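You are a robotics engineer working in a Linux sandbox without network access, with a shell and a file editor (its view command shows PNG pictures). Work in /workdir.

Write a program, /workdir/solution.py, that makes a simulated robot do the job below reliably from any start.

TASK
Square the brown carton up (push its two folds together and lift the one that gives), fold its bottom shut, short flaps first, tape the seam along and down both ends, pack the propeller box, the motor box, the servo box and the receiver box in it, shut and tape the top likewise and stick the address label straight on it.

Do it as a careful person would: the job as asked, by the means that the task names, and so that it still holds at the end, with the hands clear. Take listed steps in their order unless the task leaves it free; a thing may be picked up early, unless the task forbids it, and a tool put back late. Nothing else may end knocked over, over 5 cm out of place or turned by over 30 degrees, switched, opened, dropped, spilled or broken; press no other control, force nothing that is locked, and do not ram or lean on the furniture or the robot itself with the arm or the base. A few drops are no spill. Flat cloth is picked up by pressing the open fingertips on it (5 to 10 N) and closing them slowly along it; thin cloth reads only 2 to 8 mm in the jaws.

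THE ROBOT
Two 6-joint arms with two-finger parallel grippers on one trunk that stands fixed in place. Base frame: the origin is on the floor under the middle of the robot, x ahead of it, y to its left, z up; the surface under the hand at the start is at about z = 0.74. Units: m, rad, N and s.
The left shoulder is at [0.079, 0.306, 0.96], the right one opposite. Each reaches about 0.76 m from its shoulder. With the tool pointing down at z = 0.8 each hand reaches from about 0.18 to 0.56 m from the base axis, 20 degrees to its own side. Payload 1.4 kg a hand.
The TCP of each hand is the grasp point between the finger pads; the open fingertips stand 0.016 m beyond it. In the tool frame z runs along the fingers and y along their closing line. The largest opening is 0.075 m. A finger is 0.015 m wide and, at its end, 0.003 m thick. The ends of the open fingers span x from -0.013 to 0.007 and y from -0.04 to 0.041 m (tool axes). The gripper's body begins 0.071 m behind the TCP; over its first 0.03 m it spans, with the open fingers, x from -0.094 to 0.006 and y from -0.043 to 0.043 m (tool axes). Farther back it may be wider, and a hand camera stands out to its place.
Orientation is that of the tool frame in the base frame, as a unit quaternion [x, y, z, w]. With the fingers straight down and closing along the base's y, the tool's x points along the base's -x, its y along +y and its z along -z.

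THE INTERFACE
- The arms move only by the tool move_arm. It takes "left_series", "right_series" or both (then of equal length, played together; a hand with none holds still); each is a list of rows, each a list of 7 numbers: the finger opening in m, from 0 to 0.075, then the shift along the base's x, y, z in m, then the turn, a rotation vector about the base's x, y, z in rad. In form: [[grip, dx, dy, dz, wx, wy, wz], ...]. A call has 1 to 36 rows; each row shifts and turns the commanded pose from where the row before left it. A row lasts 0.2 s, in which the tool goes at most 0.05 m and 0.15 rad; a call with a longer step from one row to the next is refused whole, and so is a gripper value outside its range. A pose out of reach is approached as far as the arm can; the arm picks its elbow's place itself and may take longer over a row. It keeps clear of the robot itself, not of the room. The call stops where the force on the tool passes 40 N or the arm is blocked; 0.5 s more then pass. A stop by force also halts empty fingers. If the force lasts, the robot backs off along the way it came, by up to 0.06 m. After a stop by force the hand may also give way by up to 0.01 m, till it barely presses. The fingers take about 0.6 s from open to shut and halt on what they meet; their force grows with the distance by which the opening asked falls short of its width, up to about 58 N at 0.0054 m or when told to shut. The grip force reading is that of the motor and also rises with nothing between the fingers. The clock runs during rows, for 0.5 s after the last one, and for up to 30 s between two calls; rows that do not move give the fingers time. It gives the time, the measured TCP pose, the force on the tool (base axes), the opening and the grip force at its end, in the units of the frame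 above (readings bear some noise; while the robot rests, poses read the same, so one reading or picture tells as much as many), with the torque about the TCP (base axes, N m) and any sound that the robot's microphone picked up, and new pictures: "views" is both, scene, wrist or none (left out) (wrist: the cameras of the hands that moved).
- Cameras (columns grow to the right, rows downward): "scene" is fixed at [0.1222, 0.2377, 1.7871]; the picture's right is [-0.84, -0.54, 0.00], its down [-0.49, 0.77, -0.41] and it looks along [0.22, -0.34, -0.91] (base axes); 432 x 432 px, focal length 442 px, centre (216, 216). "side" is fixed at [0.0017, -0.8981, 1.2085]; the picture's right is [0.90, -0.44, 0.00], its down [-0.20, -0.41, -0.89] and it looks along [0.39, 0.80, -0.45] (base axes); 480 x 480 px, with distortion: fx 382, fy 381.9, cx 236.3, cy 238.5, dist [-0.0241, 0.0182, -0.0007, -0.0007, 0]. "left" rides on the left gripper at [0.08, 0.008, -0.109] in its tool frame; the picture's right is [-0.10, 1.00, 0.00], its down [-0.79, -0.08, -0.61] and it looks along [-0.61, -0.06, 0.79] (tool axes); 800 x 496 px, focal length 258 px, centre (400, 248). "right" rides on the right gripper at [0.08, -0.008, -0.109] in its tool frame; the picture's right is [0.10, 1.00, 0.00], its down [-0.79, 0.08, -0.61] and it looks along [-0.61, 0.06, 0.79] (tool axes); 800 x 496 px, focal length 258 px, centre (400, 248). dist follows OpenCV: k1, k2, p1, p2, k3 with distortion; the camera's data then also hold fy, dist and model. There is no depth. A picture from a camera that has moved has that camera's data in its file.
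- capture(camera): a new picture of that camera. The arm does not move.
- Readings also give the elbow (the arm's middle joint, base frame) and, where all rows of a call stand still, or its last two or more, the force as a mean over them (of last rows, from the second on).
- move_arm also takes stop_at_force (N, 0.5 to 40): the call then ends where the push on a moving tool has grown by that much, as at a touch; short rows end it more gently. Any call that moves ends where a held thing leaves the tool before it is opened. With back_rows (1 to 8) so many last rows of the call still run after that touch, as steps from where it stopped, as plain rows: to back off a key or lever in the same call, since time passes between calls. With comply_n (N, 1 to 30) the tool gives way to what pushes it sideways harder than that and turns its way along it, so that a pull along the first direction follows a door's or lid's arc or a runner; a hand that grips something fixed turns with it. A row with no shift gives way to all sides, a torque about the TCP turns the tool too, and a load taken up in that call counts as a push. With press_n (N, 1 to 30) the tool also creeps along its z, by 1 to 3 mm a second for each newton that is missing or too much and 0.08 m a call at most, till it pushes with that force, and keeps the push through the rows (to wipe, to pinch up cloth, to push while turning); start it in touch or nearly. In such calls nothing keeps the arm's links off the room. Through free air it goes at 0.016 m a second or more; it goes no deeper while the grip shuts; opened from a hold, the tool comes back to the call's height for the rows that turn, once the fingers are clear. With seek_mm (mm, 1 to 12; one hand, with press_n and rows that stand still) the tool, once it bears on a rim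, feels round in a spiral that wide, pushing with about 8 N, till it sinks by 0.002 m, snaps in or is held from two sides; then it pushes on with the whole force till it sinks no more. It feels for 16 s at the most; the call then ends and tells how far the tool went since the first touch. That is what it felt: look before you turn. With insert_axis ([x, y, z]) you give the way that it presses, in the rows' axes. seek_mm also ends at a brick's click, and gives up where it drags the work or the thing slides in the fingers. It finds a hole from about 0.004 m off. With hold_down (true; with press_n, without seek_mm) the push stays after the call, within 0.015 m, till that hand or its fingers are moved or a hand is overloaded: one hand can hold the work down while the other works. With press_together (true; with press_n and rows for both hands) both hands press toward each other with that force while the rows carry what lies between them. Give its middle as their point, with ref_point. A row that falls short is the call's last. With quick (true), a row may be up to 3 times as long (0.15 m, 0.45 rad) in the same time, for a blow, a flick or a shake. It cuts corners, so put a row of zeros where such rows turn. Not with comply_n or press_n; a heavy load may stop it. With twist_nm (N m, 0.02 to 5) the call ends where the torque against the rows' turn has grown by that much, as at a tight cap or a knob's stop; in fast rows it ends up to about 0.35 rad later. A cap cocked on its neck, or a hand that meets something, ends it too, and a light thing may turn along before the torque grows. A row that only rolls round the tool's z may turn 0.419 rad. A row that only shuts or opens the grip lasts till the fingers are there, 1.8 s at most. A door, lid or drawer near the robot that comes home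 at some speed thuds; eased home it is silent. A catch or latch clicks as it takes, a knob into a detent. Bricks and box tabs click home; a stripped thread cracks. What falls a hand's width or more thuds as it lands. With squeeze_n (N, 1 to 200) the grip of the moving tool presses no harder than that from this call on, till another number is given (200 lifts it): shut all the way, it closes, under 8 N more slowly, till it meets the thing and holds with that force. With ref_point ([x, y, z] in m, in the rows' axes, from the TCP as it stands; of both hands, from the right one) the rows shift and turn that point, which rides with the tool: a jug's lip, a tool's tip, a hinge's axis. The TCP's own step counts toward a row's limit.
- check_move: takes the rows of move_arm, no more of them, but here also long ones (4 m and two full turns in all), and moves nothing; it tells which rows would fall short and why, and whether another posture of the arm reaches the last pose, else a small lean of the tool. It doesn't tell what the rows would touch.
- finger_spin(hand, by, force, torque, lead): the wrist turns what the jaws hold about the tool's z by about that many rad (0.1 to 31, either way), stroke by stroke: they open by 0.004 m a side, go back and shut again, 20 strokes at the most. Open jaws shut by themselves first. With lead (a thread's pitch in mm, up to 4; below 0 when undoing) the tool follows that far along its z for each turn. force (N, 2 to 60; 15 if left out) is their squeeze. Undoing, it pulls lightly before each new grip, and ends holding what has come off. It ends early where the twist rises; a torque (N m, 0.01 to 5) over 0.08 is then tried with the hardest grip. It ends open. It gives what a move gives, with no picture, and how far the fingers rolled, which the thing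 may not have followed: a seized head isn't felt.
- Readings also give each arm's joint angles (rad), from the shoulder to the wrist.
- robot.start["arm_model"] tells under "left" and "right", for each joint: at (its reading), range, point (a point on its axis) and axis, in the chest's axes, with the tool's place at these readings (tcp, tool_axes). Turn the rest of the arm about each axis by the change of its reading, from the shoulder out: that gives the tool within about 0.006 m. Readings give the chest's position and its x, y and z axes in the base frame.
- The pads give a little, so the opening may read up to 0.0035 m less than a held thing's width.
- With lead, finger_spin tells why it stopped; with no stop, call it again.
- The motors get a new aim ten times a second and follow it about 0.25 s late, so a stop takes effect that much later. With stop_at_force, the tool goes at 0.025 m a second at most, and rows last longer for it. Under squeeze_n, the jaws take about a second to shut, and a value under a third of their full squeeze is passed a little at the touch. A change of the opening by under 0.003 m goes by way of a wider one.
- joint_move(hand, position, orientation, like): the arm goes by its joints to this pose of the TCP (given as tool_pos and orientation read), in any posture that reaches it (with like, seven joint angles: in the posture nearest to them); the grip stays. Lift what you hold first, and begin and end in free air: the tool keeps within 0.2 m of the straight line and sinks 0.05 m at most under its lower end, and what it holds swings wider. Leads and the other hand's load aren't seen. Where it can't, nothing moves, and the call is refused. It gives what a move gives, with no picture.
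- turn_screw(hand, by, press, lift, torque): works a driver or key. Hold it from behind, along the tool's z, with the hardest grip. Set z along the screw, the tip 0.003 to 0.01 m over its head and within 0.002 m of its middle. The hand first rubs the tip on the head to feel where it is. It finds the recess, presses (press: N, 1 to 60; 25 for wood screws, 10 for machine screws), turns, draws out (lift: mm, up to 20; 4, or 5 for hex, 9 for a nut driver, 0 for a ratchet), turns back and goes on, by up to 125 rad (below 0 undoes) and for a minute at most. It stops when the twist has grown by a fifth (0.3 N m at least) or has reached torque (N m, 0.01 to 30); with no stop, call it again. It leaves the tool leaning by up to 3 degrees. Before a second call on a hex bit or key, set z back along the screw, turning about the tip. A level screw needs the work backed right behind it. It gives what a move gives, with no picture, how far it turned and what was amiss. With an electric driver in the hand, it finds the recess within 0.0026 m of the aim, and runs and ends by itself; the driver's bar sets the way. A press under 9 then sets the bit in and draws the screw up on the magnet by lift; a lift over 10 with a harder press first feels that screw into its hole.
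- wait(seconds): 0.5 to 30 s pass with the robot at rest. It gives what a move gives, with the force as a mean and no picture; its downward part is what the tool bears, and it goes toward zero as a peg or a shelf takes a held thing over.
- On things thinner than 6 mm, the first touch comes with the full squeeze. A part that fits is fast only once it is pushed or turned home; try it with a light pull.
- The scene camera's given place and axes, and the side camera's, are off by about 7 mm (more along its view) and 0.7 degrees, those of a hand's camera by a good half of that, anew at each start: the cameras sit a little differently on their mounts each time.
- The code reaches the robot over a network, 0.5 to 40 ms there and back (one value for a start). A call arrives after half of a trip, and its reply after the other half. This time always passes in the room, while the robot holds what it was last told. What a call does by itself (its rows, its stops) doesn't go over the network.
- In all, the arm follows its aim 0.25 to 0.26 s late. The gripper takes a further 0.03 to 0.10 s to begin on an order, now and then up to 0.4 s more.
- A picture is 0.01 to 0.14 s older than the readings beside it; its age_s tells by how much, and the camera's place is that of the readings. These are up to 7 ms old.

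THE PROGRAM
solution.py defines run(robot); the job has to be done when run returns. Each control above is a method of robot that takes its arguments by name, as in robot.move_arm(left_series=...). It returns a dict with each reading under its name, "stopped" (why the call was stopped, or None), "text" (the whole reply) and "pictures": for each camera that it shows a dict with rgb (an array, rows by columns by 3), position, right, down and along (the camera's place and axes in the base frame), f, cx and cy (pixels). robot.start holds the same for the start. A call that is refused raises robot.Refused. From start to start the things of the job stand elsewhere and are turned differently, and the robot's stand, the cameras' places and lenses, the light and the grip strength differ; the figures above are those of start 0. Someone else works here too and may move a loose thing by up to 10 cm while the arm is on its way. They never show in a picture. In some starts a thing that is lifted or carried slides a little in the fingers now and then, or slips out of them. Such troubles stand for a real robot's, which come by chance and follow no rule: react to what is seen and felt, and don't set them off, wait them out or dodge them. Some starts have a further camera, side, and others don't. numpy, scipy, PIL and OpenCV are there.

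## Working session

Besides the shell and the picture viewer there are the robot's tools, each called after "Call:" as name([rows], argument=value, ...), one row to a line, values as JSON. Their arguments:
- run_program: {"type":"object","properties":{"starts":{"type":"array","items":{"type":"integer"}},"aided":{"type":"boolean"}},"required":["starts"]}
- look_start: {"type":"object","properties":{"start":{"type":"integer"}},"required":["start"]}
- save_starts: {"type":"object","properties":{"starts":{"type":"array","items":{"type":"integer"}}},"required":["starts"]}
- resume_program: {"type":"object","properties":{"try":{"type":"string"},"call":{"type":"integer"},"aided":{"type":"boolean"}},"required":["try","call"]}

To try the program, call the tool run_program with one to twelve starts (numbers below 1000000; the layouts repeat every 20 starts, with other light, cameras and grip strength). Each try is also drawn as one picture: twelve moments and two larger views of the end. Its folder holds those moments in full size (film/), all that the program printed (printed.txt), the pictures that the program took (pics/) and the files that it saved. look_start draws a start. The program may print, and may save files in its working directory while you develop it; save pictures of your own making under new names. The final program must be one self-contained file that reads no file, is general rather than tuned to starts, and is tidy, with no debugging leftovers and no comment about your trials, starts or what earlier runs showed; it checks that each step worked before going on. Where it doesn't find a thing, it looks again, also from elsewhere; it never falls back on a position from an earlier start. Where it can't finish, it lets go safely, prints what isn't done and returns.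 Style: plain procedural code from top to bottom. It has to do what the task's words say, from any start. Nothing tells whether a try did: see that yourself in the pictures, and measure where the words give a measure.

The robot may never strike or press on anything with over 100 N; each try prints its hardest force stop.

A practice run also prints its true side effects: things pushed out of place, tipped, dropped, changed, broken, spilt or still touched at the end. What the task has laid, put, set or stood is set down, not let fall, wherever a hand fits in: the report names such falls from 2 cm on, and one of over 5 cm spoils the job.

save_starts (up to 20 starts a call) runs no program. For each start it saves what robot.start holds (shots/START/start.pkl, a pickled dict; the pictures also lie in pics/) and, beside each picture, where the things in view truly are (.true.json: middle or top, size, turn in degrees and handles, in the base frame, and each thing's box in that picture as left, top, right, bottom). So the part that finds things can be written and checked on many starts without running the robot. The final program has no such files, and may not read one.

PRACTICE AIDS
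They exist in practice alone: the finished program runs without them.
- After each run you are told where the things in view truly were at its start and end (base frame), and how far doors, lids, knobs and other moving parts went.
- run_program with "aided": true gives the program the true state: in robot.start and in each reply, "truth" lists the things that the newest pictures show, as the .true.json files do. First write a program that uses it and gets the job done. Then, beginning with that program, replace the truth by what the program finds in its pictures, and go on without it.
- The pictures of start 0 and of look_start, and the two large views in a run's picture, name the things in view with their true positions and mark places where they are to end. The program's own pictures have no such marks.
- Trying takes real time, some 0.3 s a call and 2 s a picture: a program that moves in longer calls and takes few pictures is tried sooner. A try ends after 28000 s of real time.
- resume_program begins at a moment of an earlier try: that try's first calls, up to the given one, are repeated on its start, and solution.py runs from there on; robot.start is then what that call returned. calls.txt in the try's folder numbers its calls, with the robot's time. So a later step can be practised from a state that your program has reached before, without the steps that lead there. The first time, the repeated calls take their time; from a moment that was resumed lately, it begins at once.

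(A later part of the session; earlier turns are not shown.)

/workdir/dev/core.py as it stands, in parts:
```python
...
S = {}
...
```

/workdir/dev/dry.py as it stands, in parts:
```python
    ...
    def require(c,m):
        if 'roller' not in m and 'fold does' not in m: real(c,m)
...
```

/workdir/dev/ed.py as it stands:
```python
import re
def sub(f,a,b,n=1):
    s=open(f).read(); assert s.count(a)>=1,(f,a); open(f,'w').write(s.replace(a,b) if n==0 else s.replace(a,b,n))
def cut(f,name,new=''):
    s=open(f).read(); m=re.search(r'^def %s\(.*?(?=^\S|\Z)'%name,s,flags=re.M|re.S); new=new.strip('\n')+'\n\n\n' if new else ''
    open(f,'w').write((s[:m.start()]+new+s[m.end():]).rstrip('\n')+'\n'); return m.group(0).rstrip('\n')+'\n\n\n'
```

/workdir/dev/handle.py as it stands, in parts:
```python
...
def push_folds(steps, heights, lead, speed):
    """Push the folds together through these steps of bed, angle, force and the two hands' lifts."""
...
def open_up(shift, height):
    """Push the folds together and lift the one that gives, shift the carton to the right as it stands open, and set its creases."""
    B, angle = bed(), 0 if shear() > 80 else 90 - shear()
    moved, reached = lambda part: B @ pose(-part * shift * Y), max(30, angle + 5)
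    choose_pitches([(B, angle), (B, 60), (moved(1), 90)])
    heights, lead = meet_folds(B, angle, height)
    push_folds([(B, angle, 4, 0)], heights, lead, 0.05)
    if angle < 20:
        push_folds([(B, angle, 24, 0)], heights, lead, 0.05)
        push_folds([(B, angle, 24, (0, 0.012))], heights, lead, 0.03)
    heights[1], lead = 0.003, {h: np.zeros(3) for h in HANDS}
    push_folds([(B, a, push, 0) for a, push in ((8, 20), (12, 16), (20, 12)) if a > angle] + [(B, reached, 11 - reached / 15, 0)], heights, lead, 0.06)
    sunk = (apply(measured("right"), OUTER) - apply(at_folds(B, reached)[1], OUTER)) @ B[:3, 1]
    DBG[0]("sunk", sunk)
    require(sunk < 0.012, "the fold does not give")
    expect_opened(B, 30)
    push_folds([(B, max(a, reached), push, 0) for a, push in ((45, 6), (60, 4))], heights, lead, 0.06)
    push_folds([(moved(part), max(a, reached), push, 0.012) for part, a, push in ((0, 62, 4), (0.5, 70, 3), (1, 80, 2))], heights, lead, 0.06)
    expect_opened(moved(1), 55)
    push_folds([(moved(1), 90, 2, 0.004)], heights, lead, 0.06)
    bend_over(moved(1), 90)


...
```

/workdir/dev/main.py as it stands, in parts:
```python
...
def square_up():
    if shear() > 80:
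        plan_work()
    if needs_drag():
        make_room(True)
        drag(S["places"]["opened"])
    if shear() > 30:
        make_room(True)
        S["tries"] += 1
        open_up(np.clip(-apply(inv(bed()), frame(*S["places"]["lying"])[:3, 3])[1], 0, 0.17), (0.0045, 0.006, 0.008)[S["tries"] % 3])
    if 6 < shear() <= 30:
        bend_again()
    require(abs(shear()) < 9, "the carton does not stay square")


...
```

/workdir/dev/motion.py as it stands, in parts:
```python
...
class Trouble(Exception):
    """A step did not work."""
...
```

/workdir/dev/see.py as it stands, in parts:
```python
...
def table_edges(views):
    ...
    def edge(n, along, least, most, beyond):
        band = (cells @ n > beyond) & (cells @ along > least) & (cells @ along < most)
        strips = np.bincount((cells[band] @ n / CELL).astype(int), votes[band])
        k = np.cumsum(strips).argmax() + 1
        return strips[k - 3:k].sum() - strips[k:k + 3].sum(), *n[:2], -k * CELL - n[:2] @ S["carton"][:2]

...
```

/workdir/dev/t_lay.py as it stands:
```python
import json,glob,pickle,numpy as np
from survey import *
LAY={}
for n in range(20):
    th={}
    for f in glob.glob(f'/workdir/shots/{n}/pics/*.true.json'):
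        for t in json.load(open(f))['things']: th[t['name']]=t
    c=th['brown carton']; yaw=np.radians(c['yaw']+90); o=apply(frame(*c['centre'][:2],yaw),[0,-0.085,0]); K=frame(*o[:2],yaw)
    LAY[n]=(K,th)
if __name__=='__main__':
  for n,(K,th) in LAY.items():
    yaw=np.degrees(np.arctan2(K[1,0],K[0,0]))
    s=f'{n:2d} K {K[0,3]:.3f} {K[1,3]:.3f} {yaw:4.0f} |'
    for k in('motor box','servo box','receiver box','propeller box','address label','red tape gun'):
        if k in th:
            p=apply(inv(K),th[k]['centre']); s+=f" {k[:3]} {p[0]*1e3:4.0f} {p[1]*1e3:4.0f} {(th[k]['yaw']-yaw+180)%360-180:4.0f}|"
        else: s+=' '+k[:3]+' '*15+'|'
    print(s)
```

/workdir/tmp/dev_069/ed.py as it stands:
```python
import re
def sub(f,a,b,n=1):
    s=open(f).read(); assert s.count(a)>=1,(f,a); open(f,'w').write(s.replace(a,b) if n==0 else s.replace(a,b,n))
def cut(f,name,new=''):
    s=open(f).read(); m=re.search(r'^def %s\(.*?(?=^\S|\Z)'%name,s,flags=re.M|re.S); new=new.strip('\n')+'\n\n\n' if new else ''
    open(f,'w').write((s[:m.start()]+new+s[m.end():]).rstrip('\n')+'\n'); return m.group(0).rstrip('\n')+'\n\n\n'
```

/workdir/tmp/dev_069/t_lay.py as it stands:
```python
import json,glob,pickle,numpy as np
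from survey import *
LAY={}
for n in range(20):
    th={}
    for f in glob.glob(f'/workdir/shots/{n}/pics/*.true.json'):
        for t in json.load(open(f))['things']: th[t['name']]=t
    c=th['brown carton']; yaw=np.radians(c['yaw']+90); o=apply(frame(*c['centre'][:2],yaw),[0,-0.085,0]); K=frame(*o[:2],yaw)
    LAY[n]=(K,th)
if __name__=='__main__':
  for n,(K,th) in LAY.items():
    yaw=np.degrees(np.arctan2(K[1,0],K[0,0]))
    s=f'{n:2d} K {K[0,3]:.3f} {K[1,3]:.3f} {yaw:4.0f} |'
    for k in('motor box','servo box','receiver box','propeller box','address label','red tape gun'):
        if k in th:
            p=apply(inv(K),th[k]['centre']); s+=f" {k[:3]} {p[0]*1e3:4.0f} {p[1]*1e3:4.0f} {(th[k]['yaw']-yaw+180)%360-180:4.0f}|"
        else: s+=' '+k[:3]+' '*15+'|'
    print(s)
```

```bash
cd /workdir/dev; cat flaps.py label.py; cat G D
```

```text
from handle import *


def on_flap(top, n, angle, out, along, off=0):
    """The point over the flap of the wall that faces n, that far out from its hinge, and the flap's outer normal."""
    up, normal = (rot(np.cross(n, Z), angle) @ v for v in (Z, n))
    hinge = n * (WIDE / 2, LONG / 2, 0) + (top - BOARD * abs(n[1])) * Z
    return hinge + out * up + along * np.abs(np.cross(n, Z)) + (BOARD + 0.004 + off) * normal, normal


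def short_pose(hand, F, top, angle, off=0, push=0):
    at = lambda *values: np.interp(angle, [0, 45, 90, 150], values)
    if hand == "left":
        n, along, R = Y, 0, axes(at(-105, -95, -90, -90), at(55, 45, 35, 22), at(40, 20, 0, 0))
    else:
        n, along, R = -Y, -0.01, axes(at(34, 39, 44, 50), at(55, 35, 22, 5), at(80, 50, 20, 0))
    p, normal = on_flap(top, n, angle, at(0.062, 0.062, 0.06, 0.052), along, off)
    return bearing(hand, F @ tip(p, R), -push * F[:3, :3] @ normal)


def long_pose(hand, F, top, angle, off=0, push=0):
    at = lambda *values: np.interp(angle, [0, 45, 90], values)
    if hand == "left":
        n, along, R = X, 0.07, axes(at(-114, -112, -110), at(68, 60, 52), at(-80, -45, -10))
    else:
        n, along, R = -X, 0.06, axes(at(15, 35, 32), at(36, 32, 32), at(92, 100, 95))
    p, normal = on_flap(top, n, angle, at(0.068, 0.064, 0.06), along, off)
    return bearing(hand, F @ tip(p, R), -push * F[:3, :3] @ normal)


def lying_pose(F, top, height):
    """The right hand lies across both short flaps: its fingertips on the left one, its heel on the right one."""
    at = lambda *values: np.interp(height, [0, 0.035], values)
    return F @ tip([at(-0.023, -0.006), 0.062, top - 0.002 + height], axes(at(79, 84), 42 - 120 * height, 180))


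def hinge_pose(F, top, angle, off=0):
    """The left hand's jaws round the left edge of the far long flap, which stands at this angle."""
    return F @ pose([(WIDE + BOARD) / 2, 0, top], rot(Y, -angle)) @ pose([0, 0.103 + off, 0.06 + off / 3], axes(-90, 62))


def over_pose(hand, F, top, angle, off=0, push=0):
    """The right hand reaches over the near long flap and bears down on the far one."""
    return bearing(hand, F @ tip(on_flap(top, X, angle, 0.055, -0.06, off)[0], axes(60, 20)), -push * Z)


def to_flap(hand, place, F, top, angle=0):
    hover(hand, place(hand, F, top, angle, 0.02), 0)


def bend(place, F, top, push, speed=0.06, **angles):
    """Take each hand named through its flap's angles."""
    play({h: route(h, [place(h, F, top, a, 0, push * min(1, a / 30)) for a in angles[h]], speed) for h in angles})


def fold_short(most, rest):
    """Bend the short flaps in, beyond flat as far as there is room, so that their creases set."""
    F, top = carton_frame()
    for hand in HANDS[::-1]:
        to_flap(hand, short_pose, F, top)
    check_unmoved()
    expect(upper=(0, 0, *rest))
    bend(short_pose, F, top, 3, **{h: np.linspace(0, a, 10) for h, a in zip(HANDS, most)})
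    pause(10)
    bend(short_pose, F, top, 0, 0.09, **{h: np.linspace(a, 45, 5)[1:] for h, a in zip(HANDS, most)})
    see_carton()


def start_long(F, top):
    """Get the long flaps over short flaps that spring up: the right hand keeps these down till a long flap does."""
    far = flaps()[1]
    lead = hover("left", hinge_pose(F, top, far, 0.05), 0.04)
    check_unmoved()
    go("left", shifted(hinge_pose(F, top, far), lead), speed=0.06)
    lead = settle({"left": hinge_pose(F, top, far)})["left"]
    go("left", aimed("left"), grip=0, squeeze_n=200)
    DBG[0]("pinched", gap("left"))
    require(gap("left") > 0.0008, "the jaws have missed the far flap")
    go("left", shifted(hinge_pose(F, top, 0), lead), speed=0.05, spin=0.3)
    ahead = hover("right", lying_pose(F, top, 0.1), 0)
    go("right", *[shifted(lying_pose(F, top, height), ahead) for height in (0.035, 0)], speed=0.06)
    settle({"right": lying_pose(F, top, 0)})
    DBG[0]("show", "lying")
    go("left", *[shifted(hinge_pose(F, top, a), lead) for a in (12, 24, 35)], speed=0.05, spin=0.3)
    go("right", shifted(lying_pose(F, top, 0), 0.1 * Z), speed=0.08)
    go("left", *[shifted(hinge_pose(F, top, a), lead) for a in (50, 65)], speed=0.05, spin=0.3)
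    expect(upper=(0, 65, 88, 88))
    to_flap("right", over_pose, F, top, 62)
    bend(over_pose, F, top, 1, right=(64,))
    DBG[0]("show", "far")
    go("left", aimed("left"), aimed("left"), grip=0.022)
    go("left", shifted(hinge_pose(F, top, 65, 0.05), lead), speed=0.08)
    bend(over_pose, F, top, 8, right=(75, 90))
    expect(upper=(0, 88, 88, 88))
    to_flap("left", long_pose, F, top, 90)
    go("left", bearing("left", long_pose("left", F, top, 90), -18 * Z - 3 * F[:3, 0]), speed=0.06)
    DBG[0]("show", "ready")
    go("right", over_pose("right", F, top, 90, 0.03), speed=0.08)
    to_flap("right", long_pose, F, top)
    bend(long_pose, F, top, 5, right=(0, 10, 20, 35))
    DBG[0]("show", "near")
    bend(long_pose, F, top, 5, right=(50, 70, 90))


def fold_long(springy):
    """Bend the long flaps down over the short ones and hold them there till their creases set."""
    F, top = carton_frame()
    if springy:
        start_long(F, top)
    else:
        for hand in HANDS[::-1]:
            to_flap(hand, long_pose, F, top)
        check_unmoved()
        bend(long_pose, F, top, 5, **{h: (0, 10, 20, 35, 50, 70, 90) for h in HANDS})
    DBG[0]("show", "both")
    expect(upper=(52, 52, 88, 88))
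    pause(25)
    bend(long_pose, F, top, 0, 0.09, **{h: (75, 60, 45, 30) for h in HANDS})
    see_carton()
from pack import *

PEEL = ((0.002, 0.012), (0.006, 0.025), (0.014, 0.045), (0.022, 0.065), (0.025, 0.085), (0, 0.11))


def tab_pose(L, R, x, z):
    """The left fingertips, with the axes R, on the tab of a label at L, or shifted by x and z from there."""
    return L @ tip([x - 0.04, 0, z], R)


def dab_pose(L, x, height, push=0):
    return bearing("right", L @ tip([x, 0, 0.003 + height], axes(150, 20)), -push * Z)


def dab(L, x):
    go("right", dab_pose(L, x, 0.015), dab_pose(L, x, 0, 2), *[dab_pose(L, x, 0, 12)] * 3, speed=0.06)


def label_place():
    """Where the label belongs: in the middle of the far top flap, along the seam."""
    F, top = carton_frame()
    return F @ pose([WIDE / 4 + 0.001, 0, top + BOARD], rot(Z, -90))


def tab_axes(L):
    """The left hand's axes, relative to the label at L, that suit both peeling it and laying it down."""
    def merit(skew, roll):
        poses = [joints("left", tab_pose(at, axes(skew, 65, roll), x, z)) for at in (L, label_place()) for x, z in ((-0.05, 0), (0, 0), *PEEL[-2:])]
        clear = min(gauge("left", ("label",))(*balls("left", q, 0.05)).min() for q, _ in poses[:4])
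        return min(clear, 0.02) + 0.1 * min(0.15, *[room for _, room in poses]) - 0.0001 * abs(skew) + 0.00002 * roll

    skew, roll = max(((skew, roll) for skew in range(-40, 41, 10) for roll in (90, -90)), key=lambda choice: merit(*choice))
    DBG[0]("pitch", (skew, roll))
    return axes(skew, 65, roll)


def peel():
    """Pinch the label's tab with the left hand and peel it off the feeder. Gives the hand's axes relative to it."""
    feeder = lambda: shifted(S["things"]["label"][0], (LABEL_HEIGHT - 0.003) * Z)
    find(["label"], S["things"]["label"][0][:2, 3])
    L = feeder()
    R = tab_axes(L)
    lead = hover("left", tab_pose(L, R, -0.045, 0), 0.05)
    DBG[0]("show", "at tab")
    require(spot("label", [look("scene"), look("left")], place_of(L), 0.04) and apart(L, feeder())[0] < 0.01, "the label has moved")
    go("left", shifted(tab_pose(L, R, -0.002, 0), lead), speed=0.05)
    lead = settle({"left": tab_pose(L, R, 0, 0)})["left"]
    go("left", aimed("left"), grip=0, squeeze_n=200)
    go("left", *[shifted(tab_pose(L, R, x, z), lead) for x, z in PEEL], speed=0.03)
    S["load"]["left"] = np.array([[0, 0, z, 0.04] for z in (0.04, 0.08)])
    DBG[0]("show", "peeled")
    return R


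def lay_label(R):
    """Lower the label onto the carton, and press it down with the right hand while the left one lets go."""
    L = label_place()
    lead = hover("left", tab_pose(L, R, 0.02, 0.075))
    check_unmoved()
    DBG[0]("show", "label above")
    for x, z in ((0.02, 0.055), (0.01, 0.04), (0.003, 0.022), (0, 0.01)):
        go("left", shifted(tab_pose(L, R, x, z), lead), speed=0.03)
        lead = settle({"left": tab_pose(L, R, x, z)})["left"]
    S["load"]["left"] = NO_LOAD
    travel("right", dab_pose(L, 0.043, 0.03), 0)
    dab(L, 0.043)
    go("right", dab_pose(L, 0.043, 0.015), speed=0.06)
    dab(L, 0.014)
    go("left", shifted(tab_pose(L, R, 0, 0.016), lead), aimed("left"), grip=0.014)
    go("left", shifted(tab_pose(L, R, -0.02, 0.018), lead), speed=0.03)
    go("left", shifted(tab_pose(L, R, -0.06, 0.04), lead), speed=0.05)
    park("left")
    for last, x in ((0.014, -0.014), (-0.014, -0.043)):
        go("right", dab_pose(L, last, 0.015), speed=0.06)
        dab(L, x)
    go("right", dab_pose(L, -0.043, 0.04), speed=0.06)


def label_on_carton():
    """How far the label is turned from straight on the carton's top, in degrees, or None if it is not there."""
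    views, L = see_carton(), label_place()
    faces = label_faces() + (L[2, 3] - TABLE) * Z
    place = match(views, "white", faces, place_of(L), 0.08, place_of(L)[2] + np.radians(np.arange(-45, 46, 5)))[0]
    place, share, _ = fit_shape(views, "white", lambda x: apply(frame(*x), faces), place, [0.02, 0.02, 0.3])
    DBG[0]("label", place - place_of(L), share)
    return np.degrees(place[2] - place_of(L)[2]) if share > 0.5 else None


def stick_label():
    lay_label(peel())
    turned = label_on_carton()
    require(turned is not None and abs(turned) < 10, "the label is not straight on the carton")
#!/bin/bash
# G RUN_startK [from [to]] : summary lines, or everything between two calls
f=$(ls -d /workdir/runs/*$1 | tail -1)/log.txt
if [ -z "$2" ]; then awk '/^#/{n=substr($1,2)} /^==|^  > |Trouble|STOP|!|backing/ && !/> (roll|carry|room|bare)/{print (substr($0,1,1)=="#"?"":n) $0}' $f | cut -c1-210
else awk -v a=$2 -v b=${3:-99999} '/^#/{n=substr($1,2)+0} n>=a&&n<=b' $f | grep -v " pic " | cut -c1-210; fi
#!/bin/bash
# D "layouts" "layouts": two dry runs side by side
cd /workdir/dev; export OMP_NUM_THREADS=1 OPENBLAS_NUM_THREADS=1
python3 dry.py $1 > ../tmp/d1.txt 2>&1 & python3 dry.py $2 > ../tmp/d2.txt 2>&1; wait
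cat ../tmp/d1.txt ../tmp/d2.txt | grep "^==" | cut -c1-420; cat ../tmp/d1.txt ../tmp/d2.txt | grep -v "^==" | sort | cut -c1-150
```

```bash
cd /workdir/dev; python3 - <<'E'
from ed import *
sub('see.py','strips[k - 3:k].sum() - strips[k:k + 3].sum(), *n[:2]','min(strips[k - 3:k].sum(), -2 * strips[k:k + 3].sum()), *n[:2]')
E
python3 t_y.py; ./G 069_start12 | head -60; ./G 069_start12 45 100
```

```text
069_start11 [[-0.974, 0.225, 0.11], [0.225, 0.974, -0.417], [-0.225, -0.974, -0.468]] 2.1 width 0.885
069_start9 [[-0.974, 0.225, 0.187], [0.225, 0.974, -0.334], [-0.225, -0.974, -0.616]] 2.5 width 0.9500000000000001
069_start1 [[-0.978, 0.208, 0.153], [0.208, 0.978, -0.469], [-0.208, -0.978, -0.476]] 2.1 width 0.9450000000000001
069_start3 [[-0.978, 0.208, 0.276], [0.208, 0.978, -0.393], [-0.208, -0.978, -0.527]] 2.5 width 0.9199999999999999
069_start12 [[-0.974, 0.225, 0.273], [0.225, 0.974, -0.407], [-0.225, -0.974, -0.543]] 2.1 width 0.9500000000000001
069_start14 [[-0.974, 0.225, 0.197], [0.225, 0.974, -0.292], [-0.225, -0.974, -0.653]] 1.9 width 0.945
069_start16 [[-0.974, 0.225, 0.137], [0.225, 0.974, -0.324], [-0.225, -0.974, -0.626]] 1.7 width 0.95
069_start26 [[-0.974, 0.225, 0.272], [0.225, 0.974, -0.406], [-0.225, -0.974, -0.544]] 1.7 width 0.9500000000000001
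grip [ 0.0001 -0.0006  0.005 ] 0.9615384615384616
1== MARK 0 find the things: call 1 t=1 wall 2 cpu 1
39  > survey [ 0.459 -0.181 -0.201] [0.131 1.013 0.729 0.419 0.965 1.05  1.124 0.994 1.4   1.06  0.788 0.632 1.027 0.643 0.873 1.04  1.191] 0.0001
39  > leaflet [ 0.259  0.001 -0.052] [ 0.252 -0.001 -0.021] -12.7111 0.8844
43  > spot gun [ 0.424 -0.493 -0.08 ] 1.08 0.96 [0.001 0.001 0.005] | err [3. 0.] -1 z 0.029 age 0
47  > spot propeller box [ 0.629 -0.215  1.307] 1.16 0.99 [0.001 0.002 0.006] | err [ 2. -0.] -0 z 0.017 age 0
51  > spot motor box [0.357 0.082 0.041] 0.95 0.97 [0.001 0.001 0.011] | err [0. 2.] 0 z 0.020 age 0
51  > spot servo box [0.417 0.257 1.143] 0.91 0.98 [0.001 0.001 0.008] | err [1. 2.] -0 z 0.018 age 0
51  > spot receiver box [0.468 0.092 0.181] 0.97 0.96 [0.001 0.001 0.011] | err [1. 1.] -1 z 0.013 age 0
51  > spot label [0.618 0.111 0.168] 1.04 0.94 [0.001 0.001 0.012] | err [-0.  2.] -0 z 0.075 age 0
52== MARK 1 square the carton up: call 52 t=108 wall 198 cpu 39
52  > move gun right (180, 0, 0) [ 0.28 -0.56 -0.  ] (180, 0, 0)
57  > spot gun [ 0.42  -0.493 -0.077] 0.74 0.66 [0.002 0.002 0.005] | err [-1. -0.] -0 z 0.029 age 0
62  > shut gun 0.0219
72  > spot gun [ 0.283 -0.563 -0.005] 0.55 0.72 [0.002 0.002 0.005] | err [-3. -1.] -0 z 0.029 age 0
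73  > move propeller box right (0, 0, -16) [ 0.22  -0.36   1.571] (0, 0, 0)
78  > spot propeller box [ 0.628 -0.218  1.304] 0.64 0.98 [0.002 0.002 0.006] | err [ 1. -3.] -0 z 0.017 age 0
85  > shut propeller box 0.0406
94  > spot propeller box [ 0.22  -0.356  1.592] 0.56 0.99 [0.002 0.002 0.005] | err [-1.  0.] -1 z 0.017 age 0
95  > pitch [24, 0]
103  > table [-0.001  0.001]
112  > sunk 0.0132
112Trouble: the fold does not give
112  > TROUBLE the fold does not give @ require<open_up<square_up<attempt
114  > show trouble mid 0.457 -0.183 0.066 yaw -101 tilt 17 LW=2
#116 t=189 withdraw<back_off L e=7,-21,-35 a=4 F=-1,1,1 g=15.0  STOP row 4 (right hand): the held thing left the tool
116While backing off: stopped in row 4 (right hand): the held thing left the tool; the commanded pose is now the measured one
127  > carton 0.452 -0.189 yaw -12.3 sh 87 up [-1 -1  0  0] lo [ 0 -1  1  0] L share 0.97 | TRUE mid 0.453 -0.190 0.007 yaw -102 tilt 0 LW=2
127  > pitch [24, 0]
137  > table [-0.001  0.001]
146  > sunk 0.0013
150  > height -0.0021
155  > show bent mid 0.470 -0.111 0.064 yaw -101 tilt 0 LW=135
159  > show bent mid 0.462 -0.161 0.087 yaw -102 tilt 0 LW=103
168  > carton 0.460 -0.173 yaw -12.4 sh -4 up [0 0 2 0] lo [ 0 -1 -1  0] L share 0.61 | TRUE mid 0.459 -0.175 0.089 yaw -102 tilt 0 LW=93
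169== MARK 2 stand it up: call 169 t=280 wall 346 cpu 56
194  > carton 0.403 -0.154 yaw 4.1 sh -1 up [ 2 -1  2  1] lo [1 2 1 0]  share 0.67 | TRUE mid 0.403 -0.155 0.136 yaw -86 tilt 90 LW=89
206  > pinched [0.003 0.002]
221  > carton 0.413 -0.158 yaw 33.1 sh -0 up [ 0  0 -4  1] lo [1 2 2 0]  share 0.64 | TRUE mid 0.412 -0.159 0.136 yaw -57 tilt 90 LB=-5 LW=88
222== MARK 3 fold the bottom's short flaps: call 222 t=366 wall 415 cpu 63
241  > carton 0.411 -0.157 yaw 32.0 sh -2 up [-1  1 86 88] lo [0 0 2 0]  share 0.66 | TRUE mid 0.412 -0.160 0.136 yaw -58 tilt 90 FB=-2 LB=93 LW=88 RB=90
242== MARK 4 fold the bottom's long flaps: call 242 t=410 wall 445 cpu 66
252  > show both mid 0.413 -0.159 0.136 yaw -55 tilt 90 BB=90 BT=3 FB=88 LB=93 LW=88 RB=90
261  > carton 0.412 -0.157 yaw 34.2 sh -2 up [53 53 85 84] lo [ 1  1  3 -1]  share 0.74 | TRUE mid 0.413 -0.160 0.136 yaw -55 tilt 90 BB=53 FB=53 LB=93 LW=88 RB=90
262== MARK 5 tape the bottom: call 262 t=469 wall 486 cpu 70
265  > spot gun [ 0.288 -0.564 -0.013] 0.64 0.91 [0.002 0.002 0.005] | err [ 2. -2.] -1 z 0.029 age 0
268  > shut gun 0.022
#270 t=489 travel<tape_on R e=1,-4,0 a=2 F=-1,0,1 g=0.1  !['thud']
#271 t=490 travel<tape_on R e=5,-17,9 a=5 F=1,0,-1 g=0.1  STOP row 1 (right hand): the held thing left the tool
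271Trouble: stopped in row 1 (right hand): the held thing left the tool; the commanded pose is now the measured one
271  > TROUBLE stopped in row 1 (right hand): the held thing left the tool; the commanded pose is now the measured one @ play<travel<tape_on<tape_seam<tape<attempt
273  > show trouble mid 0.413 -0.160 0.136 yaw -55 tilt 90 BB=53 FB=53 LB=93 RB=90
286  > carton 0.413 -0.157 yaw 34.3 sh -2 up [53 53 84 86] lo [ 1  2  3 -1]  share 0.71 | TRUE mid 0.413 -0.160 0.136 yaw -55 tilt 90 BB=53 FB=53 LB=93 LW=88 RB=90
290  > spot gun [ 0.675 -0.527 -1.268] 0.48 0.22 [0.002 0.002 0.018] | err [ 14. -38.] 160 z 0.049 age 0
294  > spot gun [ 0.639 -0.473  2.143] 0.46 0.20 [0.002 0.002 0.009] | err [-22.  16.] -4 z 0.049 age 0
298  > spot gun [ 0.663 -0.509  2.12 ] 0.33 0.21 [0.003 0.002 0.033] | err [  2. -20.] -6 z 0.049 age 0
302  > spot gun [ 0.633 -0.499  2.324] 0.41 0.21 [0.004 0.003 0.027] | err [-28. -10.] 6 z 0.049 age 0
306  > spot gun [ 0.376  0.122 -2.443] 0.35 0.00 [0.02 0.02 0.3 ] | err [-285.  611.] 93 z 0.049 age 0
310  > spot gun [ 0.739 -0.671 -1.726] 0.42 0.31 [0.004 0.004 0.038] | err [  78. -182.] 134 z 0.049 age 0
310Trouble: the gun is not found
310  > TROUBLE the gun is not found @ find<where<make_room<tape<attempt
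#46 t=100 travel<park R e=1,-3,-2 a=2 F=2,-2,1 g=75.1 
  > spot propeller box [ 0.629 -0.215  1.307] 1.16 0.99 [0.001 0.002 0.006] | err [ 2. -0.] -0 z 0.017 age 0
#48 t=103 travel<find L e=-3,-1,1 a=1 F=-3,0,-0 g=75.3 
#50 t=105 travel<park L e=6,-0,4 a=1 F=1,1,1 g=75.3 
  > spot motor box [0.357 0.082 0.041] 0.95 0.97 [0.001 0.001 0.011] | err [0. 2.] 0 z 0.020 age 0
  > spot servo box [0.417 0.257 1.143] 0.91 0.98 [0.001 0.001 0.008] | err [1. 2.] -0 z 0.018 age 0
  > spot receiver box [0.468 0.092 0.181] 0.97 0.96 [0.001 0.001 0.011] | err [1. 1.] -1 z 0.013 age 0
  > spot label [0.618 0.111 0.168] 1.04 0.94 [0.001 0.001 0.012] | err [-0.  2.] -0 z 0.075 age 0
#52 t=108 <module><_run_code 
== MARK 1 square the carton up: call 52 t=108 wall 198 cpu 39
  > room gun -0.0194
  > move gun right (180, 0, 0) [ 0.28 -0.56 -0.  ] (180, 0, 0)
#53 t=110 travel<hover R e=-8,1,3 a=1 F=-0,0,1 g=75.1 
#54 t=111 settle<hover R e=-2,-1,-0 a=1 F=-2,1,0 g=75.1 
#55 t=112 settle<hover R e=-1,-0,-2 a=1 F=2,-2,-1 g=75.1 
#56 t=112 settle<hover R e=-0,-0,-2 a=0 F=2,-1,-1 g=75.1 
  > spot gun [ 0.42  -0.493 -0.077] 0.74 0.66 [0.002 0.002 0.005] | err [-1. -0.] -0 z 0.029 age 0
#58 t=114 take<move R e=-2,2,1 a=1 F=-0,-0,1 g=75.1 
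#59 t=114 settle<take R e=-2,2,-0 a=1 F=-2,2,-0 g=75.1 
#60 t=116 take<move R e=-1,1,2 a=1 F=1,-0,1 g=75.1 
#61 t=116 settle<take R e=-1,1,0 a=1 F=0,0,1 g=75.1 
#62 t=117 take<move R e=-2,1,-1 a=0 F=-1,1,1 g=21.9 
  > shut gun 0.0219
#63 t=119 take<move R e=-2,1,-6 a=1 F=0,0,-6 g=21.9 
#64 t=121 travel<hover R e=-5,4,-2 a=2 F=2,-1,-4 g=21.9 
#65 t=121 settle<hover R e=-4,1,-2 a=1 F=-2,2,-4 g=21.9 
#66 t=122 settle<hover R e=-4,-0,-2 a=1 F=-2,2,-4 g=21.9 
#67 t=124 release<put R e=-6,2,1 a=1 F=1,-1,-3 g=21.9 
#68 t=124 settle<release R e=-6,1,-0 a=1 F=-3,0,-2 g=21.9 
#69 t=125 release<put R e=-2,-0,2 a=0 F=-2,-1,4 g=21.9 
#70 t=126 release<put R e=-2,-0,1 a=0 F=-0,-0,0 g=52.1 
#71 t=128 put<move R e=0,-6,-2 a=1 F=1,2,-1 g=52.1 
  > spot gun [ 0.283 -0.563 -0.005] 0.55 0.72 [0.002 0.002 0.005] | err [-3. -1.] -0 z 0.029 age 0
#73 t=130 travel<park R e=2,-5,-2 a=1 F=-1,0,-1 g=52.1 
  > room propeller box 0.015
  > move propeller box right (0, 0, -16) [ 0.22  -0.36   1.571] (0, 0, 0)
#74 t=139 travel<hover R e=-10,3,-2 a=3 F=-5,-0,0 g=61.7 
#75 t=140 settle<hover R e=-2,4,1 a=2 F=-5,-0,0 g=61.7 
#76 t=141 settle<hover R e=-6,2,-6 a=2 F=6,1,-1 g=61.7 
#77 t=141 settle<hover R e=2,2,1 a=1 F=-5,0,-1 g=61.7 
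  > spot propeller box [ 0.628 -0.218  1.304] 0.64 0.98 [0.002 0.002 0.006] | err [ 1. -3.] -0 z 0.017 age 0
#79 t=142 take<move R e=-3,0,0 a=1 F=0,0,1 g=61.7 
#80 t=143 settle<take R e=-2,-1,-1 a=0 F=2,0,-0 g=61.7 
#81 t=144 take<move R e=-2,-0,3 a=0 F=-0,1,1 g=61.7 
#82 t=145 settle<take R e=-1,-0,3 a=0 F=-1,-0,1 g=61.7 
#83 t=146 settle<take R e=-1,-1,-0 a=0 F=4,0,-1 g=61.6 
#84 t=146 settle<take R e=-1,-1,-3 a=0 F=0,0,-0 g=61.7 
#85 t=149 take<move R e=-1,-0,-2 a=0 F=-0,-0,1 g=40.6 
  > shut propeller box 0.0406
#86 t=150 take<move R e=1,-0,-5 a=0 F=0,1,-2 g=36.3 
#87 t=154 travel<hover R e=-1,-3,1 a=1 F=1,0,-1 g=36.3 
#88 t=155 settle<hover R e=-2,-3,1 a=1 F=2,-1,-0 g=36.3 
#89 t=156 release<put R e=-4,-1,0 a=1 F=-0,-1,1 g=36.3 
#90 t=157 settle<release R e=-3,-2,-1 a=1 F=-2,1,-0 g=36.3 
#91 t=158 release<put R e=-4,-0,0 a=1 F=-2,-0,13 g=35.0 
#92 t=160 release<put R e=-5,-1,1 a=1 F=-0,1,0 g=47.8 
#93 t=162 put<move R e=5,-5,-2 a=1 F=0,0,-2 g=47.8 
  > spot propeller box [ 0.22  -0.356  1.592] 0.56 0.99 [0.002 0.002 0.005] | err [-1.  0.] -1 z 0.017 age 0
#95 t=165 travel<park R e=3,1,-1 a=2 F=-2,2,-0 g=47.8 
  > room motor box 0.0451
  > room servo box 0.173
  > room receiver box 0.0146
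  > pitch [24, 0]
#96 t=169 travel<hover L e=-1,-0,-1 a=1 F=-2,1,1 g=0.0 
#97 t=170 travel<hover R e=-5,-0,-2 a=1 F=-3,1,0 g=44.9 
#98 t=171 settle<hover R e=-3,-1,-3 a=1 F=-3,2,0 g=44.9 
#99 t=172 settle<hover R e=-2,-1,-3 a=1 F=-3,1,1 g=44.9 
  > bare 0
```

```bash
cd /workdir/dev; python3 - <<'E'
from ed import *
sub('main.py','(0.0045, 0.006, 0.008)[S["tries"] % 3]','(0.007, 0.0085, 0.01)[S["tries"] % 3]')
sub('handle.py','''    require(sunk < 0.012, "the fold does not give")
''','''    if not -0.003 < sunk < 0.012:
        push_folds([(B, max(a, angle), push, 0) for a, push in ((20, 6), (8, 8), (0, 0))], heights, lead, 0.06)
        raise Trouble("the fold does not give")
''')
E
cat dry.py | head -80; time ./D "1 2 7" "8 13 11"
```

```text
"""dry.py LAYOUT...: the whole job against a robot that tracks perfectly, with faked vision."""
import sys,os,time,pickle,traceback
sys.path.insert(0,'/workdir/dev')
import numpy as np, build
from t_lay import LAY
np.set_printoptions(precision=3,suppress=True,linewidth=200)
LEAF=pickle.load(open('/workdir/tmp/leaf.pkl','rb'))
GUN={11:dict(centre=[0.325,-0.469],yaw=4)}
VERB=os.environ.get('V')
def dry(n,seed=0):
    G={}; exec(compile(build.joined(True),'lib','exec'),G); globals().update({k:v for k,v in G.items() if not k.startswith('__')})
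    K,th=LAY[n]; rng=np.random.default_rng(n+100*seed); true={}
    for name in BOXES: t=th[name]; true[name]=frame(*t['centre'][:2],np.radians(t['yaw']))
    t=th['address label']; true['label']=frame(*t['centre'][:2],np.radians(t['yaw']+90))
    t=th.get('red tape gun') or GUN.get(n); true['gun']=frame(*t['centre'][:2],np.radians(t['yaw'])) if t and not seed else K@frame(rng.uniform(-0.03,0.05),rng.uniform(-0.34,-0.275),np.radians(rng.uniform(-16,10)),0)
    start=pickle.load(open(f'/workdir/shots/{n}/start.pkl','rb')); notes={}; out=[]
    def where_():
        return '<'.join([f.name for f in traceback.extract_stack() if f.filename=='lib' and f.name not in('run','attempt','play','go','go_both','<lambda>','<genexpr>','<dictcomp>','<listcomp>')][::-1][:3])
    class Fake:
        Refused=KeyboardInterrupt
        def __init__(s): s.start=start; s.r={k:v for k,v in start.items() if k!='pictures'}; s.r.update(stopped=None,text=''); s.T={h:as_read(h,start) for h in HANDS}; s.calls=0
        def move_arm(s,**kw):
            w=where_(); s.calls+=1
            for i in range(max(len(kw.get(h+'_series',[])) for h in HANDS)):
                B={}
                for h in HANDS:
                    if h+'_series' in kw:
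                        row=kw[h+'_series'][i]; s.T[h]=pose(s.T[h][:3,3]+row[1:4],turn(row[4:])@s.T[h][:3,:3]); g=row[0]
                        if g<0.005 and h in S['held']: g=s.r[h+'_finger_gap']
                        elif g<0.005 and w.startswith('take'):
                            name=sys._getframe(3).f_locals['name']; g=BOXES[name][1][1] if name in BOXES else 0.022
                        elif g<0.005: g=0.002
                        s.r[h+'_finger_gap']=g
                    q,room=joints(h,s.T[h]); B[h]=P,r=balls(h,q,s.r[h+'_finger_gap'])
                    if h+'_series' not in kw: continue
                    def low(k,v): notes[(w,h[0],k)]=min(notes.get((w,h[0],k),1),v)
                    if room<0.02: low('J%d'%np.minimum(q-LIMITS[:,0],LIMITS[:,1]-q).argmin(),room)
                    for name,bl in S['world'].items():
                        if name=='carton' and not any(k in w.split('<')[0] for k in('travel','take','release','put','peel')) or name in BOXES and w.startswith(('take','settle<take','put')) or name=='gun' and w.startswith(('take','settle<take','put')) or name=='label' and 'peel' in w: continue
                        d=clearance(bl)(P)-r
                        if name=='table':
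                            d[len(d)-11-len(S['load'][h]):-11]=1
                            if 'fold' in w or 'drag' in w or 'bend_over' in w: d[[0,1,12,13]]=1
                        if d.min()<(0.004 if name!='carton' else -0.003): low(name,d.min())
                d=(np.linalg.norm(B['left'][0][:,None]-B['right'][0],axis=2)-B['left'][1][:,None]-B['right'][1]).min()
                if d<0.004: notes[(w,'b','arms')]=min(notes.get((w,'b','arms'),1),d)
            for h in HANDS:
                s.r[h+'_tool_pos']=list(s.T[h][:3,3]); s.r[h+'_orientation']=list(Rotation.from_matrix(s.T[h][:3,:3]).as_quat())
            s.r['t']+=0.5+0.2*(i+1); return dict(s.r)
        def joint_move(s,**kw): return dict(s.r)
        def wait(s,seconds): s.r['t']+=seconds; return dict(s.r)
    def survey():
        go_both([parking("left")],[parking("right")],{h:OPEN for h in HANDS})
        S['edges0']=np.vstack([__import__('scipy.spatial').spatial.ConvexHull(apply(frame(*LEAF[n][:2],-13*DEGREE),[[x,y,0] for x in(-0.467,0.15) for y in(-0.45,0.47)])[:,:2]).equations,[1,0,-0.71]]); S['world']['unseen']=[block(np.eye(4),(0,-2,TABLE),(2,2,TABLE+0.085))]; S['world']['leaflet']=[block(frame(*LEAF[n])@pose(0*X,rot(Y,30)),(-0.005,-0.215,0),(0.2,0.215,0.305))]; return place_of(K),[]
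    def spot(name,views,near,span):
        if name in S['things']: true[name]=S['things'][name][0]
        note(name,true[name],BOXES[name][1] if name in BOXES else None); return True
    def fit_carton(views,x,search): return x,1,0
    real=G['require']
    def require(c,m):
        if 'roller' not in m and 'fold does' not in m: real(c,m)
    def dbg(*a):
        if a[0]=='pitch': out.append(str(a[1]).replace(' ',''))
        if a[0]=='move': out.append(f'{a[1][:3]}:{a[2][0]}{a[3]}->{np.round(a[4][:2]*1e3).astype(int)}{np.degrees(a[4][2]):.0f}')
        if a[0]=='trouble' and os.environ.get('STOP'):
            pickle.dump({k:v for k,v in S.items() if k!='robot'},open('/workdir/tmp/S.pkl','wb')); tb=sys.exc_info()[2]
            while tb.tb_next:
                tb=tb.tb_next; print(tb.tb_frame.f_code.co_name,tb.tb_lineno,{k:v for k,v in tb.tb_frame.f_locals.items() if k in('hand','name','hold','T','q','room','grip','goal')})
            print(*out,sys.exc_info()[1],flush=True); os._exit(0)
        if a[0]=='trouble': out.append('TROUBLE '+traceback.format_exc().strip().splitlines()[-1]+' @'+'<'.join([f.name for f in traceback.extract_tb(sys.exc_info()[2])][::-1][:5]))
        if a[0]=='carton':
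            for name,(T,size) in S['things'].items():
                if name in S['world']:
                    d=clearance(S['world']['carton'])(apply(T,footprint(name,size))).min()
                    if d<0.008: notes[(where_(),'c',name)]=d
            d=clearance(S['world']['stand']+S['world']['leaflet'])(carton_faces(S['carton']).reshape(-1,3)).min()
            if d<0.015 and shear()<80: notes[(where_(),'c','room')]=d
    put0=G['release']
    def stowed(name): return name not in S['world'] and name not in [v[0] for v in S['held'].values()]
    G.update(table_edges=lambda v:S['edges0'],check_things=lambda v:0,check_grip=lambda:0,survey=survey,spot=spot,look=lambda *a:None,fit_carton=fit_carton,check_unmoved=lambda:0,require=require,taped=lambda:flaps().min()>85,in_carton=stowed,label_on_carton=lambda:0,print=lambda *a:0)
== 1 t=267 calls=170 cpu=33 gun:r(180, -15, 0)->[ 460 -440]-10 pro:r(0, 10, 0)->[ 220 -380]90 ser:l(180, 0, 0)->[300 200]-0 [0,-12] [12,0] TROUBLE Trouble: the fold does not give @open_up<square_up<attempt [12,0] TROUBLE Trouble: the fold does not give @open_up<square_up<attempt [12,0] TROUBLE Trouble: the fold does not give @open_up<square_up<attempt [12,0] TROUBLE Trouble: the fold does not give @open_up<square_up<
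== 2 t=260 calls=158 cpu=41 gun:r(180, -15, 0)->[ 260 -500]-0 pro:r(180, -10, 0)->[ 480 -480]90 rec:r(0, -10, -16)->[ 220 -360]-0 [6,0] TROUBLE Trouble: the fold does not give @open_up<square_up<attempt [6,0] TROUBLE Trouble: the fold does not give @open_up<square_up<attempt [6,0] TROUBLE Trouble: the fold does not give @open_up<square_up<attempt [6,0] TROUBLE Trouble: the fold does not give @open_up<square_up<attemp
== 7 t=277 calls=170 cpu=24 gun:r(180, -15, 0)->[ 220 -540]-10 pro:r(0, 0, 0)->[ 440 -540]150 mot:l(0, 0, 0)->[300 120]-0 [0,-12] [12,0] TROUBLE Trouble: the fold does not give @open_up<square_up<attempt [12,0] TROUBLE Trouble: the fold does not give @open_up<square_up<attempt [12,0] TROUBLE Trouble: the fold does not give @open_up<square_up<attempt [12,0] TROUBLE Trouble: the fold does not give @open_up<square_up<at
== 8 t=249 calls=157 cpu=26 gun:r(180, -15, 0)->[ 260 -500]-0 pro:r(180, 0, 0)->[ 480 -480]90 [0,-6] [-6,6] TROUBLE Trouble: the fold does not give @open_up<square_up<attempt [-6,6] TROUBLE Trouble: the fold does not give @open_up<square_up<attempt [-6,6] TROUBLE Trouble: the fold does not give @open_up<square_up<attempt [-6,6] TROUBLE Trouble: the fold does not give @open_up<square_up<attempt [-6,6] TROUBLE Trouble:
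== 13 t=262 calls=157 cpu=20 gun:r(180, -15, 0)->[ 260 -540]-0 pro:r(0, 0, 0)->[ 500 -460]60 [6,-12] [6,6] TROUBLE Trouble: the fold does not give @open_up<square_up<attempt [6,6] TROUBLE Trouble: the fold does not give @open_up<square_up<attempt [6,6] TROUBLE Trouble: the fold does not give @open_up<square_up<attempt [6,6] TROUBLE Trouble: the fold does not give @open_up<square_up<attempt [6,6] TROUBLE Trouble: the 
== 11 t=272 calls=170 cpu=25 gun:r(180, 0, 0)->[ 260 -500]-0 pro:r(0, 10, 0)->[ 480 -500]90 rec:r(180, 15, 0)->[ 480 -380]-0 [0,-18] [0,0] TROUBLE Trouble: the fold does not give @open_up<square_up<attempt [0,0] TROUBLE Trouble: the fold does not give @open_up<square_up<attempt [0,0] TROUBLE Trouble: the fold does not give @open_up<square_up<attempt [0,0] TROUBLE Trouble: the fold does not give @open_up<square_up<att
lower<meet_folds<drag r gun 13:3
take<move<make_room r stand 1:-2 2:-2 7:-1
take<move<make_room r stand 8:-2 13:0
take<move<make_room r table 2:3
withdraw<back_off l table 1:-9 2:-10 7:-10
withdraw<back_off l table 8:-10 13:-10 11:-10
withdraw<back_off r table 1:-4 2:-4 7:-4
withdraw<back_off r table 8:-4 13:-4 11:-4
real	1m39.804s
user	2m4.379s
sys	0m2.474s
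```

```bash
cd /workdir/dev; sed -i "s/exec(compile(build.joined(True),'lib','exec'),G)/exec(compile(build.joined(True).replace('-0.003 < sunk < 0.012','True'),'lib','exec'),G)/" dry.py; time ./D "1 2 7" "8 13 11"
```

```text
== 1 t=961 calls=436 cpu=94 gun:r(180, -15, 0)->[ 460 -440]-10 pro:r(0, 10, 0)->[ 220 -380]90 ser:l(180, 0, 0)->[300 200]-0 [0,-12] [12,0] gun:r(180, 0, 0)->[ 380 -420]30 mot:l(0, 0, 0)->[260 100]-0 rec:l(0, 0, 0)->[260  80]30 (20,90)
== 2 t=900 calls=396 cpu=96 gun:r(180, -15, 0)->[ 260 -500]-0 pro:r(180, -10, 0)->[ 480 -480]90 rec:r(0, -10, -16)->[ 220 -360]-0 [6,0] ser:l(0, 0, 0)->[320 120]-0 (0,90)
== 7 t=940 calls=422 cpu=79 gun:r(180, -15, 0)->[ 220 -540]-10 pro:r(0, 0, 0)->[ 440 -540]150 mot:l(0, 0, 0)->[300 120]-0 [0,-12] [12,0] ser:l(180, -10, 0)->[280  80]-0 rec:l(180, 0, 0)->[280  80]-0 (0,90)
== 8 t=937 calls=421 cpu=92 gun:r(180, -15, 0)->[ 260 -500]-0 pro:r(180, 0, 0)->[ 480 -480]90 [0,-6] [-6,6] mot:l(90, 0, 0)->[260  80]30 ser:l(180, 0, 0)->[240 100]90 rec:l(180, 0, 0)->[280  80]30 (-20,90)
== 13 t=935 calls=410 cpu=94 gun:r(180, -15, 0)->[ 260 -540]-0 pro:r(0, 0, 0)->[ 500 -460]60 [6,-12] [6,6] ser:l(0, 10, 0)->[320  80]-0 rec:l(0, 0, 0)->[320  80]-0 (0,90)
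== 11 t=923 calls=410 cpu=81 gun:r(180, 0, 0)->[ 260 -500]-0 pro:r(0, 10, 0)->[ 480 -500]90 rec:r(180, 15, 0)->[ 480 -380]-0 [0,-18] [0,0] ser:l(0, 0, 0)->[240 100]-0 (0,90)
let_up<tape_off<tape_seam b arms 1:2 2:2 7:1
let_up<tape_off<tape_seam b arms 8:1 13:1 11:2
lower<meet_folds<drag r gun 13:3
press_down<tape_off<tape_seam b arms 1:-3 2:-3 7:1
press_down<tape_off<tape_seam b arms 8:0 13:1 11:1
release<put<move l stand 11:2
release<stow<pack r carton 1:-5 2:-5 7:-5
release<stow<pack r carton 8:-5 13:-5 11:-5
roll<tape_off<tape_seam b arms 1:2 2:2
roll<tape_off<tape_seam r stand 11:1
take<move<make_room r stand 1:-2 2:-2 7:-1
take<move<make_room r stand 8:-2 13:0
take<move<make_room r table 2:3
travel<tape_on<tape_seam r leaflet 11:3
real	4m30.734s
user	7m30.908s
sys	0m3.737s
```

```bash
cd /workdir/dev; python3 build.py dev; df -h /workdir | tail -1
```

```text
2254 lines
/dev/vda        252G  3.6G   78G   5% /
```

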